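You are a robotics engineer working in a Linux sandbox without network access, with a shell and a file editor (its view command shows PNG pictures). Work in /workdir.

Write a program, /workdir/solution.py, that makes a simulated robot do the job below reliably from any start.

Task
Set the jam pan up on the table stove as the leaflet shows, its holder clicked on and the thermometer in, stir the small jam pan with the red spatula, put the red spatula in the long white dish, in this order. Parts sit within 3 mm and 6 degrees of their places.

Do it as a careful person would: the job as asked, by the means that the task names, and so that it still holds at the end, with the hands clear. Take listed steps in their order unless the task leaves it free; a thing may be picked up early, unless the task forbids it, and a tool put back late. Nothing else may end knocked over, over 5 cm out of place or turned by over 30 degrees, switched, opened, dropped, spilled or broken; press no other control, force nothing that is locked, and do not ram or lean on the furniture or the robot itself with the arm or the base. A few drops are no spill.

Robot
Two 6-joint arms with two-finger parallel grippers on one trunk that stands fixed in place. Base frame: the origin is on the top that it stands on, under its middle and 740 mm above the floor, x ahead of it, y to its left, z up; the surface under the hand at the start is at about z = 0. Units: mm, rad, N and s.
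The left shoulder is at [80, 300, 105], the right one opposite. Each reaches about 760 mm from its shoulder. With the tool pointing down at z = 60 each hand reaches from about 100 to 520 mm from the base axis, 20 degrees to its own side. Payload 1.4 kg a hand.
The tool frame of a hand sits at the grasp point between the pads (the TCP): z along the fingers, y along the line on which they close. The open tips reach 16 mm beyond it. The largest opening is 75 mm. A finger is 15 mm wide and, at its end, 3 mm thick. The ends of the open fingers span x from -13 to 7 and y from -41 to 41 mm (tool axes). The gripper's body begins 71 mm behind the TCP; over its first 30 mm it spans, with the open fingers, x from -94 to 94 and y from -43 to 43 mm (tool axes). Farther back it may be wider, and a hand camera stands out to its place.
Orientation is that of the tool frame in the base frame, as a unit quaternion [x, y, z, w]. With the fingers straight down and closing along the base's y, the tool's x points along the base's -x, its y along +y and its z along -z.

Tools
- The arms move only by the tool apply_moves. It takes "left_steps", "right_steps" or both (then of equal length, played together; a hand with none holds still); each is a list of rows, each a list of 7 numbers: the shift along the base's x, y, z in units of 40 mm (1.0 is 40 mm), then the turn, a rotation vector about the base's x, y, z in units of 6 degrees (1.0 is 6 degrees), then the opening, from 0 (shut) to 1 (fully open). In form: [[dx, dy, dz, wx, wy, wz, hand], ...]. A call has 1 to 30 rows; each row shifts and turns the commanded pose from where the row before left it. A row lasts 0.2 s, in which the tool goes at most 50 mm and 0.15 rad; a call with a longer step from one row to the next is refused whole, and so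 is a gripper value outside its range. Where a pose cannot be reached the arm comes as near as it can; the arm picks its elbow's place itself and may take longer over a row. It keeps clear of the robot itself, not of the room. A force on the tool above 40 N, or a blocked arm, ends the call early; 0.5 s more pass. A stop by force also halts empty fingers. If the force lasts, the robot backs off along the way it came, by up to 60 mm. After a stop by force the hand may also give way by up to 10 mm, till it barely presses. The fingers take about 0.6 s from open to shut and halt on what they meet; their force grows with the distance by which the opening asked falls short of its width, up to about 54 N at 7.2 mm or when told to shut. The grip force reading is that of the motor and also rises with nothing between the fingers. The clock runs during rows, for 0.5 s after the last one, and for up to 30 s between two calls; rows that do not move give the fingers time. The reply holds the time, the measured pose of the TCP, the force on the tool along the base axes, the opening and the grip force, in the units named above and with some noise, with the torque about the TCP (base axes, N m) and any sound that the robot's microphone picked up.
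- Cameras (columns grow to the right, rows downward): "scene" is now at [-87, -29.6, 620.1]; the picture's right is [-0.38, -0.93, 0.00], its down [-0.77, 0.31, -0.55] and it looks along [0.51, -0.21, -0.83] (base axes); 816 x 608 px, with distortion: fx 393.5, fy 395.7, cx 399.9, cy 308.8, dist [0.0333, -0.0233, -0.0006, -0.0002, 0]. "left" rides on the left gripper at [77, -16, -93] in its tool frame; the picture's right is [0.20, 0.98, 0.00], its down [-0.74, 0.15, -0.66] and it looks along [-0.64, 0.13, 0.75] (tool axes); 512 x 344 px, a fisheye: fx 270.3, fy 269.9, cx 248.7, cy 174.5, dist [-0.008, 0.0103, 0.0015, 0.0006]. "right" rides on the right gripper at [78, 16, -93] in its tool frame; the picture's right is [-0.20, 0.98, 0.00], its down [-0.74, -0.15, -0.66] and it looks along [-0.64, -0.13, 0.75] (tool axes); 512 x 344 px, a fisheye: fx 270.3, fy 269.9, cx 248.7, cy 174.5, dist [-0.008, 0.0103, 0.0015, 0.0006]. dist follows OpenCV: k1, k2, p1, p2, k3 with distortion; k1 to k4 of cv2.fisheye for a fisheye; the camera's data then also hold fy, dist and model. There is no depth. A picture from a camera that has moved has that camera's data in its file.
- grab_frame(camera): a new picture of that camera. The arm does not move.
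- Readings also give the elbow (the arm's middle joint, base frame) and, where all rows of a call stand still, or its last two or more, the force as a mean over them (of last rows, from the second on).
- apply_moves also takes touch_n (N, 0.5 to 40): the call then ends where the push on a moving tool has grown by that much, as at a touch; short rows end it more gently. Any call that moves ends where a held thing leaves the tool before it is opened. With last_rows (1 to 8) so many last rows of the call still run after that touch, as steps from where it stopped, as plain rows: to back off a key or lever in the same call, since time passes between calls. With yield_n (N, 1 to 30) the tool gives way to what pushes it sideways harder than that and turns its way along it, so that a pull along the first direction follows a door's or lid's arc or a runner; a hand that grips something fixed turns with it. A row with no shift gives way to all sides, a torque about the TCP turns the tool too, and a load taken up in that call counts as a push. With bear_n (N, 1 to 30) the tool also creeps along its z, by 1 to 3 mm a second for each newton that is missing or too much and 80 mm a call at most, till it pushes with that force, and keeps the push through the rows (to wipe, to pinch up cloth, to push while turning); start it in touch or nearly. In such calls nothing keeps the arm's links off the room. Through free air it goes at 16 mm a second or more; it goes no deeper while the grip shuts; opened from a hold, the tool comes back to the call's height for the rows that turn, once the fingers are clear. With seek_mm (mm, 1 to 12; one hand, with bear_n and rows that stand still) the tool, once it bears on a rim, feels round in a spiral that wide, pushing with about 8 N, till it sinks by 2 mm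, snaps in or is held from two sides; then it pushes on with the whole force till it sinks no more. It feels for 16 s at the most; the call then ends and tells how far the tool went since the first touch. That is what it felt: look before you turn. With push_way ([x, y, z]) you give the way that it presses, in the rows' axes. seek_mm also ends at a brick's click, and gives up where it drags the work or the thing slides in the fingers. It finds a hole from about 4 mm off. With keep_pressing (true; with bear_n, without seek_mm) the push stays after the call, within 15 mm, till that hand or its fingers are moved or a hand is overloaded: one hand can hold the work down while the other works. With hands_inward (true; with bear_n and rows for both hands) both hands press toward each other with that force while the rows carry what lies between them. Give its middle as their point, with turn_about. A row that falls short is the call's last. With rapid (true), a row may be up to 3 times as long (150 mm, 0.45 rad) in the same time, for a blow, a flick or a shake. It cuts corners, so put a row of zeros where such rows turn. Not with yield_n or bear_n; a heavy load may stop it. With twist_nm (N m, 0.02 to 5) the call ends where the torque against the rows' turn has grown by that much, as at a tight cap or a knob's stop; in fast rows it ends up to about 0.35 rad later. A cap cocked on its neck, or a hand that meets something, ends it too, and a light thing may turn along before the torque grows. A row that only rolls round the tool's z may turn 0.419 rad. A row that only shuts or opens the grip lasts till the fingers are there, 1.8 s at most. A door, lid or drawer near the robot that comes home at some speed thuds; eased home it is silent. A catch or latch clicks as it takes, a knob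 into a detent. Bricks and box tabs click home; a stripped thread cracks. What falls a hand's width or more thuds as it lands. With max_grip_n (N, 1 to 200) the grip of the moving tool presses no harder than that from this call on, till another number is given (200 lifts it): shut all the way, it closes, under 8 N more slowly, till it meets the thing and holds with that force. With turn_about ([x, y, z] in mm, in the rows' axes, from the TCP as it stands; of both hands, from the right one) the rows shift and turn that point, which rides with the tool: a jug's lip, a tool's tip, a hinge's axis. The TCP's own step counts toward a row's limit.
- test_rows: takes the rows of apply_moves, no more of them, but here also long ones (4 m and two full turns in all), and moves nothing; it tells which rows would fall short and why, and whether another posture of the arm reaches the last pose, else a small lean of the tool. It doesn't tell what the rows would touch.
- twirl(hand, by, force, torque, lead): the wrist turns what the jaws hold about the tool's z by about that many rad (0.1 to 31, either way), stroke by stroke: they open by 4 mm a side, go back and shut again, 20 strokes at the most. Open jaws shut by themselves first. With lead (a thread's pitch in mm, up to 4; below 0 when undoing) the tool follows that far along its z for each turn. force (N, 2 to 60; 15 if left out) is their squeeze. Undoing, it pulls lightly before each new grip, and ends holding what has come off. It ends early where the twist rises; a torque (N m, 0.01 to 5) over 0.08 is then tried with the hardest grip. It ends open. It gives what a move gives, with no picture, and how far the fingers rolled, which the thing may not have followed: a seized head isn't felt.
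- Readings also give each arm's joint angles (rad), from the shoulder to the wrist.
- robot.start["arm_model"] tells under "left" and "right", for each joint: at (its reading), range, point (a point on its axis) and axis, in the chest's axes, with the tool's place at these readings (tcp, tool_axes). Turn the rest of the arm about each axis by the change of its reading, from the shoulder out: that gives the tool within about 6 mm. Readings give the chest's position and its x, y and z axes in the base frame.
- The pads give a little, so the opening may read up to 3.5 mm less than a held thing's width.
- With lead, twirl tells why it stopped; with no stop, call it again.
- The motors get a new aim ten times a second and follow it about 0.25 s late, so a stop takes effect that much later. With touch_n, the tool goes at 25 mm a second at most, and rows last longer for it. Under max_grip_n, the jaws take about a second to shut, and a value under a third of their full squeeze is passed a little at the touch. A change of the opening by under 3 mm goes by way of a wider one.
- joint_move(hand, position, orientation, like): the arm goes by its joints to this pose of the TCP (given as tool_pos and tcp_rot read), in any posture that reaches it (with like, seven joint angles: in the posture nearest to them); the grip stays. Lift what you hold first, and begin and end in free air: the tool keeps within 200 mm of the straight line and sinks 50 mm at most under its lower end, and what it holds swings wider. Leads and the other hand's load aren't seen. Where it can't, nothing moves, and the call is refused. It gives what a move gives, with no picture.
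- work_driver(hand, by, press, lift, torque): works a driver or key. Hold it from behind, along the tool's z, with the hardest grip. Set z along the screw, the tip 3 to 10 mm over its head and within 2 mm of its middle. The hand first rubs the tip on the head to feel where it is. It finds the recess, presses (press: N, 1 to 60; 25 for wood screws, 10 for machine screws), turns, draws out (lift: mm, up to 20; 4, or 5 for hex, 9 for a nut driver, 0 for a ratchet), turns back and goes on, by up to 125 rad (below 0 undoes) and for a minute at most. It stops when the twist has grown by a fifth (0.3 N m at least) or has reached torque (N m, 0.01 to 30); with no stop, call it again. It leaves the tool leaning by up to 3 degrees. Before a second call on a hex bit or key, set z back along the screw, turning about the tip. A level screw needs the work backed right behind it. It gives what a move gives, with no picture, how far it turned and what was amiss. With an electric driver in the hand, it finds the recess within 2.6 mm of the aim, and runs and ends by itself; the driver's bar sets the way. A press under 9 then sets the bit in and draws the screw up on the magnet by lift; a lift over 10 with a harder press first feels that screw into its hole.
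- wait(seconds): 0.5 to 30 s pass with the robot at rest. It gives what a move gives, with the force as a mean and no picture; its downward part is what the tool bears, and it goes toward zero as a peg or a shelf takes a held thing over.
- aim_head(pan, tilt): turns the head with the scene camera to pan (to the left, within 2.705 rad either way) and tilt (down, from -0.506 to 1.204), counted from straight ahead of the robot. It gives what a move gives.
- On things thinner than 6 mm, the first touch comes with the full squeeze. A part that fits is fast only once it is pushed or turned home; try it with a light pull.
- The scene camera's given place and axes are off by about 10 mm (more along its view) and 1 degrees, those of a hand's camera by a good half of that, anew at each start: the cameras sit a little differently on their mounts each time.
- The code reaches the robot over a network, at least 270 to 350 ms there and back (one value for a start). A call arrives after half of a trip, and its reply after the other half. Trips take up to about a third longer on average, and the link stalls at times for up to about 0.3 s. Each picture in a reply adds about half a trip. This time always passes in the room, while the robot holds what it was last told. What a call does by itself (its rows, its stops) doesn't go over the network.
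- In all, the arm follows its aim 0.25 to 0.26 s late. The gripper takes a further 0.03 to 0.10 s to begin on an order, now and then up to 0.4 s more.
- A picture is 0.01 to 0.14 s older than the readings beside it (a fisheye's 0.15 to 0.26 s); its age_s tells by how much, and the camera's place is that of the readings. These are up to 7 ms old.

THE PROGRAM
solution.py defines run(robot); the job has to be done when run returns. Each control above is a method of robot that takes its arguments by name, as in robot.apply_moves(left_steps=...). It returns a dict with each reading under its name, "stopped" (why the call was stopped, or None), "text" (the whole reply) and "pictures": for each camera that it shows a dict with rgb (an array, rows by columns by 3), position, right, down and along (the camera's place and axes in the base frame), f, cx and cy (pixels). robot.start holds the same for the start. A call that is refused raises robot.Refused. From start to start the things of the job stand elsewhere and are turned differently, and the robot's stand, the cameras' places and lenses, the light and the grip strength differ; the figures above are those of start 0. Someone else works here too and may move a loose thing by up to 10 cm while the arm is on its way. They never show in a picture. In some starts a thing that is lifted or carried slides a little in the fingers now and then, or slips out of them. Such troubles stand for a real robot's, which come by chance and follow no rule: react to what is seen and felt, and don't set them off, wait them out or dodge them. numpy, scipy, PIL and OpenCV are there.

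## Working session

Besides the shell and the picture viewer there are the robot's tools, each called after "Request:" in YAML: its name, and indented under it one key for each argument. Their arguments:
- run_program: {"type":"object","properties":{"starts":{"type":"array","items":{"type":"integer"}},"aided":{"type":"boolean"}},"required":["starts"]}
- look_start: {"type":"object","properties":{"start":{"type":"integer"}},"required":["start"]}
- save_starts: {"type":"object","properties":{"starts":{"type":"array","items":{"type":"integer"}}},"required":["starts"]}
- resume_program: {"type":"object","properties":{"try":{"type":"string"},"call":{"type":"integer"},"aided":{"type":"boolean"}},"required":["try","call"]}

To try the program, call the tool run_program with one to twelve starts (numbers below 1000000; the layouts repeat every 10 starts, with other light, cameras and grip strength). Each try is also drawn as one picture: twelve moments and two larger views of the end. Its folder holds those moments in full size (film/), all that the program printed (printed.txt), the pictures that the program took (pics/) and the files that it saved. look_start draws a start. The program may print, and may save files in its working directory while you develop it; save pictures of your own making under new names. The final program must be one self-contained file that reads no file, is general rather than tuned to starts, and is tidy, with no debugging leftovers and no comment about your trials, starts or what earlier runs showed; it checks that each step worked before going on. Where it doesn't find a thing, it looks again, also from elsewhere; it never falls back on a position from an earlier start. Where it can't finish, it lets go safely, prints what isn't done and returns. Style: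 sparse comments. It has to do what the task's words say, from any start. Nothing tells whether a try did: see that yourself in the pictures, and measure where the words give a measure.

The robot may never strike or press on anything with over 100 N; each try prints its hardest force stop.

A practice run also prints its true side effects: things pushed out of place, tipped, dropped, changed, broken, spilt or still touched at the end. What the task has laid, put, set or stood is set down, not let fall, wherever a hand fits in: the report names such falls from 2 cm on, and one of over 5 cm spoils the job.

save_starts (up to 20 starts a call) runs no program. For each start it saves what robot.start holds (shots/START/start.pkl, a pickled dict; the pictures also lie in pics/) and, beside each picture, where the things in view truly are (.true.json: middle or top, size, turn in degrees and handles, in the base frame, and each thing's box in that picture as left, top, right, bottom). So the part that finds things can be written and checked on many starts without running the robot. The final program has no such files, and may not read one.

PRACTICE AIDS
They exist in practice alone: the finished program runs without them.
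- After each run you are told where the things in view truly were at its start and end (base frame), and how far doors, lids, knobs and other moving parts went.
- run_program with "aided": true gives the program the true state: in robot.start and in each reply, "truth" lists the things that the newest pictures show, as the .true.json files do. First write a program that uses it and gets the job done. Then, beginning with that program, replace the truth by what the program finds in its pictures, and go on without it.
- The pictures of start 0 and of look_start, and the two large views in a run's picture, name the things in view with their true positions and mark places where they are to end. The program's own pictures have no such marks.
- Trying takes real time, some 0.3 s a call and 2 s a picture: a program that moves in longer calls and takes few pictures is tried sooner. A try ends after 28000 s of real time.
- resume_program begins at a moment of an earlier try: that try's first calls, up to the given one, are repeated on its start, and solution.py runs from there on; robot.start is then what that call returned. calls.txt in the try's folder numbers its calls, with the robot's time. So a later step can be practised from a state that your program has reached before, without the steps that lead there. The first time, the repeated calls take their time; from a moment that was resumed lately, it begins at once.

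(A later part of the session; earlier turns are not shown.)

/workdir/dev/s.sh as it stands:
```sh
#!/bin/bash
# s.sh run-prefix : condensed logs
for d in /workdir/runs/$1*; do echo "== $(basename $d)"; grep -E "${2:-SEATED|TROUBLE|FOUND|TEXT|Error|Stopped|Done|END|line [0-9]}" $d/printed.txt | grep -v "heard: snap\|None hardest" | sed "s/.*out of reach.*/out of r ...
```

```bash
cd /workdir; ls; ls runs 2>/dev/null | tail -20; dev/s.sh 029 "SEATED.*False|TROUBLE|FOUND\?|TEXT|Error|Stopped|Done|line [0-9]" | cut -c1-220 | head -120
```

```text
dev
pics
runs
shots
solution.py
src
start0
tmp
026_start121
026_start122
026_start123
026_start124
026_start125
026_start126
026_start127
026_start128
026_start129
027_start130
027_start131
027_start134
027_start138
028_start138
029_start140
029_start142
029_start145
029_start146
029_start147
029_start149
== 029_start140
162 TROUBLE INJECTED holder
170 FOUND? [281 -418 21] tilt 88 TRUE [289, -421, 16] -25.0 90 [-7, 38] cpu 7
235 TROUBLE the holder is not where it was
250 FOUND? [390 141 27] tilt 1 TRUE [391, 137, 26] 120.0 0 [10, 42] cpu 37
295 pan False [2.4 0.7 -0 ] [0 -0.1 0.7] TRUE [2.4 -0.5] yaw 0 tilt 0 z [92, 167]
355 TROUBLE INJECTED thermometer
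363 FOUND? [372 -687 19] tilt 89 TRUE [367, -684, 28] -88.0 90 [22, 34] cpu 8
462 TROUBLE INJECTED spatula
534 FOUND? [363 -541 18] tilt 90 TRUE [352, -534, 33] -167.0 92 [2, 63] cpu 318
534 TROUBLE the spatula is nowhere to be seen
584 FOUND? [363 -541 18] tilt 90 TRUE [352, -534, 33] -167.0 92 [2, 63] cpu 283
584 TROUBLE the spatula is nowhere to be seen
641 FOUND? [362 -541 19] tilt 91 TRUE [352, -534, 33] -167.0 92 [2, 63] cpu 265
641 TROUBLE the spatula is nowhere to be seen
697 FOUND? [366 -546 13] tilt 90 TRUE [352, -534, 33] -167.0 92 [2, 63] cpu 283
697 TROUBLE the spatula is nowhere to be seen
747 FOUND? [366 -546 13] tilt 90 TRUE [353, -536, 24] 106.0 89 [8, 40] cpu 262
747 TROUBLE the spatula is nowhere to be seen
768 FOUND? [352 -534 23] tilt 90 TRUE [353, -536, 24] 106.0 89 [8, 40] cpu 47
Done: the stove is set up, the jam is stirred and the spatula lies in the dish.
== 029_start142
129 TROUBLE INJECTED holder
137 FOUND? [231 -503 26] tilt 91 TRUE [229, -510, 24] -90.0 90 [10, 38] cpu 6
214 TROUBLE INJECTED thermometer
222 FOUND? [374 -604 34] tilt 92 TRUE [358, -611, 38] -90.0 90 [32, 44] cpu 9
324 TROUBLE the thermometer is not where it was
335 FOUND? [312 -261 41] tilt 1 TRUE [310, -268, 36] 170.0 0 [0, 71] cpu 10
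394 FOUND? [305 -321 198] tilt 2 TRUE [323, -299, 147] -123.0 63 [93, 201] cpu 293
394 TROUBLE the thermometer is nowhere to be seen
444 FOUND? [305 -321 198] tilt 2 TRUE [323, -299, 147] -123.0 63 [93, 201] cpu 293
444 TROUBLE the thermometer is nowhere to be seen
496 FOUND? [305 -321 198] tilt 2 TRUE [325, -293, 146] -118.0 63 [94, 199] cpu 273
496 TROUBLE the thermometer is nowhere to be seen
548 FOUND? [305 -321 198] tilt 2 TRUE [329, -284, 146] -110.0 63 [94, 197] cpu 290
548 TROUBLE the thermometer is nowhere to be seen
601 FOUND? [305 -321 198] tilt 2 TRUE [329, -284, 146] -110.0 63 [94, 197] cpu 248
601 TROUBLE the thermometer is nowhere to be seen
655 FOUND? [305 -321 198] tilt 2 TRUE [329, -284, 146] -110.0 63 [94, 197] cpu 263
Stopped because the thermometer is nowhere to be seen.
== 029_start145
143 TROUBLE INJECTED holder
156 FOUND? [337 -186 24] tilt 90 TRUE [335, -186, 26] 79.0 90 [3, 48] cpu 22
271 TROUBLE INJECTED thermometer
279 FOUND? [363 -381 25] tilt 90 TRUE [357, -379, 28] -88.0 90 [22, 34] cpu 8
288 TEXT stopped in row 6 SLIP
288 TROUBLE the right arm stopped in row 6 SLIP
296 FOUND? [365 -381 25] tilt 90 TRUE [360, -379, 28] -87.0 90 [22, 34] cpu 8
369 TROUBLE INJECTED spatula
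out of reach
384 FOUND? [354 -293 29] tilt 91 TRUE [351, -293, 28] -88.0 91 [22, 35] cpu 23
384 TROUBLE the left arm falls short of its aim
401 FOUND? [356 -292 29] tilt 91 TRUE [351, -293, 28] -88.0 91 [22, 35] cpu 45
Done: the stove is set up, the jam is stirred and the spatula lies in the dish.
== 029_start146
31 TROUBLE the stove is not where it was
48 FOUND? [283 -278 41] tilt 1 TRUE [288, -274, 36] -83.0 0 [0, 71] cpu 25
167 TROUBLE INJECTED holder
191 FOUND? [130 -505 16] tilt 165 TRUE [142, -504, 15] -59.0 166 [-4, 34] cpu 41
242 TROUBLE the holder cannot be brought to its place with any grasp
246 TROUBLE the holder cannot be brought to its place with any grasp
250 TROUBLE the holder cannot be brought to its place with any grasp
254 TROUBLE the holder cannot be brought to its place with any grasp
258 TROUBLE the holder cannot be brought to its place with any grasp
262 TROUBLE the holder cannot be brought to its place with any grasp
Stopped because the holder cannot be brought to its place with any grasp.
== 029_start147
127 TROUBLE INJECTED holder
135 FOUND? [229 -496 23] tilt 1 TRUE [230, -494, 26] -95.0 0 [10, 42] cpu 7
216 TROUBLE INJECTED thermometer
224 FOUND? [344 -690 22] tilt 89 TRUE [341, -686, 28] -95.0 90 [22, 34] cpu 9
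311 TROUBLE INJECTED spatula
329 FOUND? [342 -605 28] tilt 90 TRUE [344, -604, 28] -97.0 91 [22, 35] cpu 36
Done: the stove is set up, the jam is stirred and the spatula lies in the dish.
== 029_start149
27 FOUND? [372 -672 28] tilt 90 TRUE [373, -675, 28] -90.0 90 [22, 34] cpu 13
139 TROUBLE INJECTED holder
147 FOUND? [408 -444 28] tilt 3 TRUE [411, -447, 26] -89.0 0 [10, 42] cpu 7
210 TROUBLE INJECTED thermometer
218 FOUND? [379 -671 27] tilt 93 TRUE [372, -675, 28] -90.0 90 [22, 34] cpu 6
311 TROUBLE INJECTED spatula
329 FOUND? [364 -586 30] tilt 91 TRUE [365, -590, 29] -92.0 91 [22, 35] cpu 38
Done: the stove is set up, the jam is stirred and the spatula lies in the dish.
```

```bash
cd /workdir; cat src/p7_job.py
```

```text
# The job

CAMERAS = ("scene", *SIDE)
LANDMARKS = ("stove", "support", "pan")
SURVEY = np.radians([(-20, -18, 98, 80, 95, 20), (5, -10, 90, 80, 90, 0), (30, -18, 98, 80, 85, -20)])
# base: what a place is on; heights: the stages in which a thing goes down into it, below 0 till it is down;
# aim: how near it has to be before that; play: how far aside and how much higher it may come to rest;
# stride: how far aside the next try is aimed where it doesn't go in.
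Seat = namedtuple("Seat", "base poses heights aim play stride", defaults=[1.2])
GROPING = np.array([(0, 0), (1, 0), (-1, 0), (0, 0.7), (0, -0.7), (2, 0), (-2, 0)])
SEATS = {
    "crown": Seat("stove", lifted(PLATE), (21, -2), 0.9, (3, 4)),
    "lid": Seat("crown", shift(z=10.2) @ turn(UP, circle(24)), (11, -1.5), 0.9, (2.6, 4.5)),
    "support": Seat("stove", shift(z=PLATE) @ turn(UP, circle(4) + PI / 4), (8, -2), 0.9, (1.5, 3.5)),
    "pan": Seat("stove", lifted(PLATE + 36.1), (10, -3), 0.9, (1.2, 3.5)),
    "holder": Seat("pan", shift(0, 67.8) @ lifted(59), (20, 7, -2), 0.8, (4, 7), 1.7),
    "thermometer": Seat("holder", shift(0, -6.35, -54.7) @ turn(UP, circle(2)), (90, 66, -1, -7, -13), 1.1, (5, 4), 3.5)}
UPRIGHT = shift(0, -2, 10) @ turn(UP, np.radians([*range(-30, 31, 10), *range(150, 211, 10)]))
ROUND = shift(31 * np.cos(circle(24)), 31 * np.sin(circle(24)))
LAID = np.array([turn(UP, way) @ turn(X_AXIS, (pitch - 90) * DEG) @ turn(UP, face + roll * DEG) @ shift(z=-125)
                 for way, pitch, face, roll in product((PI / 2, -PI / 2), (2, 4), (0, PI), range(-30, 31, 10))])
LAID_HEIGHTS = DISH_FLOOR + 1.5 - xf(LAID, MESH["spatula"].corners)[..., 2].min(1)
LAID = shift(z=LAID_HEIGHTS) @ LAID


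class Cook:
    def __init__(self, robot):
        self.robot, self.world = robot, World(robot.start)
        self.planner, self.lost, self.reversal_votes = Planner(self.world), set(), -np.inf
        self.arms = {hand: Arm(robot, self.world, hand) for hand in SIDE}

    def picture(self, camera):
        return self.robot.grab_frame(camera=camera)["pictures"][camera]

    def snap(self, camera):
        return self.world.shot(camera, self.picture(camera))

    def look(self, cameras, names):
        """Measures things in new pictures; gives those that were seen."""
        seen = set()
        for shot in map(self.snap, cameras):
            fits = self.world.observe(shot, names)
            if "holder" in fits and self.reversal_votes > -2:
                self.reversal_votes += reversal_vote(self.world, shot)
            seen.update(fits)
        return seen

    def travel(self, hand, q):
        self.arms[hand].follow(self.planner.route(hand, q), 0.45 if "pan" in self.world.riders(hand) else 1)

    def approach(self, hand, T):
        """Brings a hand to a pose; the other one makes room."""
        world, planner, other = self.world, self.planner, OTHER[hand]
        q = planner.within_limits(hand, world.reach(hand, T)[0])
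        way = np.linspace(world.posture(hand), q, 7)[1:]
        if not world.riders(other) and planner.freedom(other, way)(world.posture(other)[None])[0] < 25:
            self.travel(other, planner.refuge(other, way))
        self.travel(hand, q)

    def watch(self, hand, point, distance, across, other_postures=()):
        """Turns an empty hand's camera on a point, if there is a way to do so."""
        if not self.world.riders(hand):
            self.arms[hand].jaws = 75
            for room in (24, 35, 50):
                try:
                    posture = self.planner.lookout(hand, point, across, distance, room, other_postures)
                    route = self.planner.route(hand, posture)
                except Trouble:
                    continue
                return self.arms[hand].follow(route)

    def sides(self, hand, point, distance, across=np.zeros(3), count=2, other_postures=()):
        """Shows a point to a hand's camera from one side after another."""
        for _ in range(count):
            self.watch(hand, point, distance, across, other_postures)
            yield hand
            across = self.view_line(hand, point)

    def view_line(self, hand, point):
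        return unit((point - self.world[hand + " camera"][:3, 3]) * [1, 1, 0])

    def survey(self):
        world, views = self.world, []
        for hand, arm in self.arms.items():
            arm.glide(shift(z=25) @ world[hand], free=False)
        for posture in SURVEY:
            for hand in SIDE:
                self.travel(hand, posture)
            views += [(camera, self.picture(camera), dict(world.q)) for camera in CAMERAS]
        for camera in CAMERAS:
            pictures = [picture for source, picture, _ in views if source == camera]
            world.gains[camera] = white_balance(pictures)
            if camera in SIDE:
                world.find_mount(camera, pictures)
        shots = [world.shot(*view) for view in views]
        for name in list(MESH)[:5]:
            locate(world, shots[::3], name)
        for shot in shots:
            world.observe(world.recall(shot))
        for name in MESH:
            if name not in world.local:
                locate(world, shots, name)
        review(world, shots, MESH)
        self.planner.map_room()
        for name in MESH:
            if name not in world.local:
                self.search(name)

    def search(self, name):
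        """Looks for a thing near where it was last and at first, then from other places and everywhere."""
        world, shots, former, spots, hunches = self.world, [], {}, [], []
        if name in self.planner.first:
            former[name] = world[name]
            spots = [xf(T, MESH[name].middle)[0] * [1, 1, 0] for T in (world[name], self.planner.first[name])]
            if name in SEATS and apart(world[name], self.place(name), MESH[name].skin) < 150:
                hunches.append(self.place(name))
            if name in GRIPS:
                world.drop(name)

        def examine(point, distance, near, *hunch):
            for hand in SIDE:
                spot = point if near else point * [1, SIDE[hand], 1]
                self.watch(hand, spot, distance, self.view_line(hand, spot) * bool(shots))
            shots[:] = shots[-3:] + [self.snap(camera) for camera in CAMERAS]
            return locate(world, shots, name, point if near else None, [*hunches, *hunch])

        sweep = [(380, aside, 0) for aside in (550, 300, 50, 450, 650, 150)]
        for i, point in enumerate(2 * spots + sweep):
            score = examine(point + RANDOM.normal([0, 0, 50], 20), 220, i < 2 * len(spots))
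            for _ in range(2):
                if 0 < score < 0.95:
                    score = examine(world.middle(name), 120 + MESH[name].radius, True, world[name])
            if score:
                break
        else:
            raise Trouble(f"the {name} is nowhere to be seen")
        if name == "holder" and former:
            self.reversal_votes = 0.0
        review(world, shots, [name], former)
        self.planner.map_room()

    def recover(self, trouble):
        """Gets the hands free after a mishap, and finds what has gone astray."""
        world, lost = self.world, self.lost
        if isinstance(trouble, Lost):
            lost.add(trouble.name)
        self.planner.meetings.clear()
        self.planner.variety += 0.5
        for hand, arm in self.arms.items():
            for name in world.riders(hand)[:1]:
                with suppress(Trouble):
                    arm.grip(0, GRIPS[name].force)
                if world.opening[hand] < EMPTY:
                    world.drop(name)
                    lost.add(name)
                    self.release(hand, GRIPS[name].opening)
                elif name in lost:
                    world.loosen(name, 6, 12)
                    self.look([hand, "scene", OTHER[hand]], [name])
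                    lost.remove(name)
        for name in [name for name in MESH if name in lost]:
            if world.parent[name]:
                self.search("stove")
            if not world.parent[name] or name not in self.inspect(name):
                self.search(name)
            lost.remove(name)

    def persist(self, step):
        self.planner.variety = 0.0
        for attempt in range(8):
            try:
                if attempt:
                    self.recover(last)
                return step()
            except Exception as trouble:
                last = trouble
        raise last

    def steer(self, hand, target, look, points, tolerance, weights=(1, 1, 1)):
        """Moves and looks by turns till points on the tool are where a target pose has them."""
        arm, start, lead = self.arms[hand], self.world[hand], self.arms[hand].lead.copy()

        def error():
            return apart(self.world[hand], target(), points, weights)

        for attempt, trial in product(range(5), range(4)):
            if error() > 4:
                arm.glide(target())
                if arm.held_back(target()):
                    break
            elif error() > tolerance * (0.85 + 0.15 * (attempt + trial)):
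                arm.nudge(target())
            if trial == 3:
                look()
                if error() < tolerance * (1.25 + 0.2 * attempt):
                    return
        arm.lead = lead
        arm.glide(start)
        raise Trouble(f"the {hand} hand does not get to its aim")

    def sight(self, names, cameras, helpers=()):
        """Looks with some cameras, and with the others too till all named things have been seen."""
        missing = set(names) - self.look(cameras, [*names, *helpers])
        for camera in CAMERAS:
            if missing and camera not in cameras:
                missing -= self.look([camera], [*names, *helpers])
        if missing:
            raise Lost(min(missing, key=names.index))

    def take(self, name, hand, k):
        world, arm, grip = self.world, self.arms[hand], GRIPS[name]
        giver, tips = world.holder_of(name), np.array([(0, -20, 12), (0, 20, 12)])

        def look(close=False):
            before = target(0)()
            if close:
                self.look([hand], [name])
            else:
                self.sight([name], [hand])
            if apart(before, target(0)(), tips) > 12:
                arm.glide(world[hand] @ BACK_OFF)
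                raise Trouble(f"the {name} has moved between the fingers")

        def target(back):
            return lambda: world[name] @ grip.grasps[k] @ shift(z=-back)

        arm.jaws = min(grip.widths[k] + 22, 75)
        self.approach(hand, target(55)())
        self.sight([name], [hand])
        if apart(world[hand], target(55)(), tips) > 30:
            return
        self.planner.failures[name][k] += 1
        self.steer(hand, target(25), look, tips, 2.5)
        lead = arm.lead.copy()
        self.steer(hand, target(0), partial(look, True), tips, 1.2)
        arm.lead = lead
        arm.grip(0, grip.force)
        if abs(world.opening[hand] + 0.5 - grip.widths[k]) > 4.5 or world.opening[hand] < EMPTY:
            self.release(hand, grip.opening)
            raise Lost(name)
        self.planner.failures[name][k] -= 1
        world.attach(name, hand, 1.5, 2)
        world.fallen.discard(name)
        if giver:
            self.release(giver)
        else:
            lifts = lifted(*range(30, 130, 10))
            room = self.planner.clearance(xf_balls(lifts @ world[name], dots(MESH[name].skin)), world.riders(hand))
            arm.bearing = grip.weight
            arm.glide(lifts[np.argmax(room > 8)] @ world[hand], 0.3)
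        world.loosen(name, 1, 2)
        self.sight([name], [hand])

    def release(self, hand, opening=None):
        arm = self.arms[hand]
        arm.bearing = 0
        arm.grip(opening or min(self.world.opening[hand] + 20, 75))
        ways = lifted(0, 0, 30, 45, 0, 0) @ self.world[hand] @ lifted(-45, -32, -20, 0, -18, -5)
        arm.glide(ways[self.world.reach(hand, ways)[1].clip(None, -0.03).argmax()])

    def put(self, name, hand, seat, k):
        """Sets a held thing down at a place on a base; where it doesn't go in, lifts it and aims anew."""
        world, arm, other, base, place = self.world, self.arms[hand], OTHER[hand], seat.base, seat.poses[k]
        heights = xf(place, MESH[name].skin)[:, 2]
        foot = MESH[name].skin[heights < heights.min() + 12]
        watched = base and name in ("pan", "holder", "thermometer")

        def look(wanted=()):
            if base == "dish":
                self.sight([base], [hand])
            elif not base:
                self.look([hand], [name])
            else:
                world.loosen(name, 0.2, 0.2)
                self.sight([*wanted, base], SIDE if watched else [hand], [name, *LANDMARKS])

        def target(height):
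            return shift(*drift + offset, height) @ world[base] @ place @ inv(world.local[name])

        drift, offset, rise, lowest, misses = np.zeros(2), np.zeros(2), seat.heights[0], -np.inf, 0
        self.approach(hand, target(rise + 15))
        world.clicked &= name != "holder"
        world.loosen(name, 1, 1)
        if watched:
            self.look(["scene"], [name, base, *LANDMARKS])
            spot, descent = world.middle(base) + 25 * UP, world.reach(hand, lifted(0, rise / 2) @ target(0))[0]
            for _ in self.sides(other, spot, 150 + 0.8 * MESH[base].radius, world[base][:3, 0], other_postures=descent):
                look([name])
        else:
            look([name])
        u, v = unit((world[base] @ place - world[(other if watched else hand) + " camera"])[:2, 3])
        for attempt in range(len(GROPING)):
            offset = seat.stride * GROPING[misses] @ [[u, v], [-v, u]]
            self.steer(hand, partial(target, rise), look, xf(world.local[name], foot), seat.aim, (1, 1, 0.4))
            for height in seat.heights[1:]:
                arm.glide(target(max(height, lowest)), 0.25, False)
                world.loosen(name, 0.5, 0.5)
                look()
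                error = self.misfit(name, world[base] @ place)
                blocked = error[2] > (0.62 * height + 0.38 * rise if height > 0 else seat.play[1])
                if blocked == (height > 0):
                    break
            if name == "holder" and world.clicked or not blocked and norm(error[:2] - offset) < seat.play[0] * (1 + 0.2 * attempt):
                break
            if blocked:
                misses += 1
            elif name == "pan" and norm(error[:2]) > 2.5 and lowest < error[2] - 2.5:
                lowest = error[2] - 1.5
            else:
                drift -= 0.4 * error[:2].clip(-2.5, 2.5)
            arm.glide(shift(z=rise - error[2]) @ world[hand], 0.3, False)
        else:
            raise Trouble(f"the {name} does not go down into its place")
        if base == "pan":
            self.click(arm, target(seat.heights[-1]))
        world.attach(name, base, 0.7, 1)
        self.release(hand)
        look([name])

    def click(self, arm, T):
        """Presses harder and harder till the holder snaps on, and a little inward, so that the pan doesn't tip."""
        world, start = self.world, self.world[arm.hand]
        inward, lean = -world["pan"][:2, 1], np.zeros(2)
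        for newtons in (5, 8, 10, 12, 14, 16, 18, 21, 24):
            if not world.clicked:
                arm.bearing = -newtons
                arm.glide(shift(*lean + 0.12 * newtons * inward) @ T, free=False)
                lean += 0.7 * (start - world[arm.hand])[:2, 3]
        arm.bearing = -2
        arm.glide(shift(z=-2) @ start, free=False)
        if not world.clicked:
            arm.bearing = 0
            arm.glide(shift(z=20) @ start, free=False)
            raise Trouble("the holder does not click on")

    def place(self, name):
        """The nearest of the poses in which a part sits right."""
        world, seat = self.world, SEATS[name]
        return min(world[seat.base] @ seat.poses, key=lambda T: norm(T - world[name]))

    def misfit(self, name, place):
        """How far a thing's middle is from that of its place, and how it is turned against it, in the base's axes."""
        return np.r_[self.world.middle(name) - xf(place, MESH[name].middle)[0], six(self.world[name] @ inv(place))[3:]]

    def seated(self, name, leeway=0.0):
        """Whether a part is in its place; one that lies flat there is known to have the place's height."""
        world, seat = self.world, SEATS[name]
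        if world.parent[name] != seat.base or name == "holder" and not world.clicked:
            return False
        error = self.misfit(name, self.place(name))
        if seat.base in ("pan", "holder"):
            return norm(error[:3]) < (6.5 if name == "thermometer" else 4.5) + leeway and norm(error[3:]) < 6 * DEG
        if abs(error[2]) > 3.5 or norm(error[3:5]) * MESH[name].radius > 3:
            return False
        world.correct(seat.base, name, inv(world[seat.base]) @ self.place(name), np.diag([0, 0, 5, 1e5, 1e5, 0]))
        error = self.misfit(name, self.place(name))
        return norm(error[:2]) < (1.8 if name == "pan" else 2.5) + leeway and (name == "lid" or abs(error[5]) < 4 * DEG)

    def inspect(self, name):
        """Measures a seated part from several sides; gives the things that were seen."""
        world, seen = self.world, set()
        spot, distance = world.middle(name) + 15 * UP, 130 + 1.3 * MESH[name].radius
        hands = sorted((hand for hand in SIDE if not world.riders(hand)), key=lambda hand: -SIDE[hand] * spot[1])
        names = [name, SEATS[name].base, *LANDMARKS, *world.riders(name)]
        world.loosen(name, 2 if name == "pan" else 1, 1)
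        for hand, count in zip(hands, (2, 1)):
            seen |= self.look(self.sides(hand, spot, distance, count=count), names)
        return seen | self.look(["scene"], names)

    def bring(self, name, goal, afterwards=None):
        """Takes a thing and changes grasps till a goal is in reach; gives the hand and the goal's index."""
        for _ in range(12):
            if name == "holder" and self.reversal_votes > 0:
                self.world.attach(name, self.world.parent[name], 1, 2, REVERSAL)
                self.reversal_votes *= -1
            kind, hand, k, place = self.planner.plan(name, goal(), afterwards)
            if kind == "finish":
                return hand, k
            if kind == "take":
                self.take(name, hand, k)
            elif kind == "rest":
                self.put(name, hand, Seat(None, [place], (12, -3), 4, (10, 12)), 0)
            else:
                self.approach(hand, place @ inv(self.world.local[name]))
                self.take(name, OTHER[hand], k)
        raise Trouble(f"the {name} does not come into the right grasp")

    def fit(self, name):
        world, seat = self.world, SEATS[name]
        if not self.seated(name):
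            hand, k = self.bring(name, lambda: Places(world[seat.base] @ seat.poses, 0, lifted(0, seat.heights[0] + 10)))
            self.put(name, hand, seat, k)
        if not self.seated(name) and name not in self.inspect(name):
            raise Lost(name)
        if not self.seated(name):
            raise Trouble(f"the {name} does not sit right")

    def check_pan(self, leeway=0.0):
        self.inspect("pan")
        if not self.seated("pan", leeway):
            self.fit("pan")
            self.inspect("pan")
            self.fit("pan")
        if not self.world.clicked:
            self.fit("holder")

    def in_dish(self):
        return Places(self.world["dish"] @ LAID, 0.15 * (LAID_HEIGHTS - 10), lifted(0, 30))

    def stir(self):
        world, skin = self.world, MESH["spatula"].skin
        costs, sweep = 6 * UPRIGHT[:, 0, 1] ** 2, np.r_[ROUND[::3], lifted(90)]
        hand, k = self.bring("spatula", lambda: Places(world["pan"] @ UPRIGHT, costs, sweep), self.in_dish())
        arm = self.arms[hand]

        def tool(offset):
            return world["pan"] @ offset @ UPRIGHT[k] @ inv(world.local["spatula"])

        def ring():
            return self.planner.within_limits(hand, world.reach(hand, tool(ROUND))[0])

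        def look():
            self.sight(["spatula", "pan"], [OTHER[hand], "scene"], ["stove"])

        self.approach(hand, tool(shift(z=90)))
        world.loosen("spatula", 1, 1)
        spot, across = world.middle("pan") + 100 * UP, world["spatula"][:3, :2] @ [0.7, 0.7]
        for _ in self.sides(OTHER[hand], spot, 220, across, other_postures=ring()[::4]):
            look()
        self.steer(hand, lambda: tool(shift(z=70)), look, xf(world.local["spatula"], skin[skin[:, 2] < 10]), 3)
        arm.glide(tool(shift()), free=False)
        arm.follow(np.tile(ring(), (8, 1)), 0.3, False)
        arm.glide(tool(shift()), free=False)
        arm.glide(tool(shift(z=90)))
        cameras = chain(["scene"], self.sides(OTHER[hand], world.middle("pan"), 220, count=3))
        if not any(jam_is_plain(world, self.snap(camera)) for camera in cameras):
            raise Trouble("the sugar is not stirred in")

    def lay(self):
        world = self.world
        if not self.lies_in_dish():
            hand, k = self.bring("spatula", self.in_dish)
            self.put("spatula", hand, Seat("dish", LAID, (18, 0), 3, (8, 10)), k)
        blade = xf(world["spatula"], 40 * UP)[0]
        hand = min(SIDE, key=lambda hand: norm(world[hand][:3, 3] - blade))
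        if all(red_in_dish(world, self.snap(camera)) < 1700 for camera in self.sides(hand, blade, 200, count=4)):
            world.drop("spatula")
            raise Lost("spatula")

    def lies_in_dish(self):
        ends = xf(inv(self.world["dish"]) @ self.world["spatula"], MESH["spatula"].middle * [[0.1], [1.9]])
        return not self.world.holder_of("spatula") and (np.abs(ends) < [140, 40, 45]).all()

    def withdraw(self):
        for hand in SIDE:
            self.travel(hand, self.planner.refuge(hand))

    def let_go(self, hand):
        """Sets down what a hand holds: at a free place or where it lay at first, else on what is under it."""
        world, planner = self.world, self.planner
        name = world.riders(hand)[0]
        places = Places(np.r_[[planner.first[name]], planner.table_stops(name).poses], 0, lifted(0, 30))
        costs = planner.grasp_costs(hand, name, places, inv(world.local[name])[None])
        if np.isfinite(costs.min()):
            with suppress(Trouble):
                self.put(name, hand, Seat(None, places.poses, (20, -2), 3, (20, 20)), costs.argmin())
        if world.riders(hand):
            steps = lifted(*range(0, -400, -4))
            room = planner.clearance(xf_balls(steps @ world[hand], planner.carried(hand)), world.riders(hand))
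            self.arms[hand].glide(steps[np.argmax(room < 3)] @ world[hand], free=False)
            world.attach(name, None, 3, 3)
            self.release(hand)


def run(robot):
    cook = Cook(robot)
    steps = [("find the parts", cook.survey)]
    for name, seat in SEATS.items():
        steps.append((f"seat the {name}", partial(cook.fit, name)))
        if seat.base in ("pan", "holder"):
            steps.append((f"check the pan under the {name}", cook.check_pan))
    steps += [("stir the jam", cook.stir), ("put the spatula in the dish", cook.lay),
              ("check the end state", partial(cook.check_pan, 0.8)), ("take the hands away", cook.withdraw)]
    for i, (_, step) in enumerate(steps):
        try:
            cook.persist(step)
        except Exception as trouble:
            for hand in SIDE:
                if cook.world.riders(hand):
                    with suppress(Trouble):
                        cook.let_go(hand)
            print(f"Stopped because {trouble}. Not done: {', '.join(words for words, _ in steps[i:])}.")
            return
    print("Done: the stove is set up, the jam is stirred and the spatula lies in the dish.")
```

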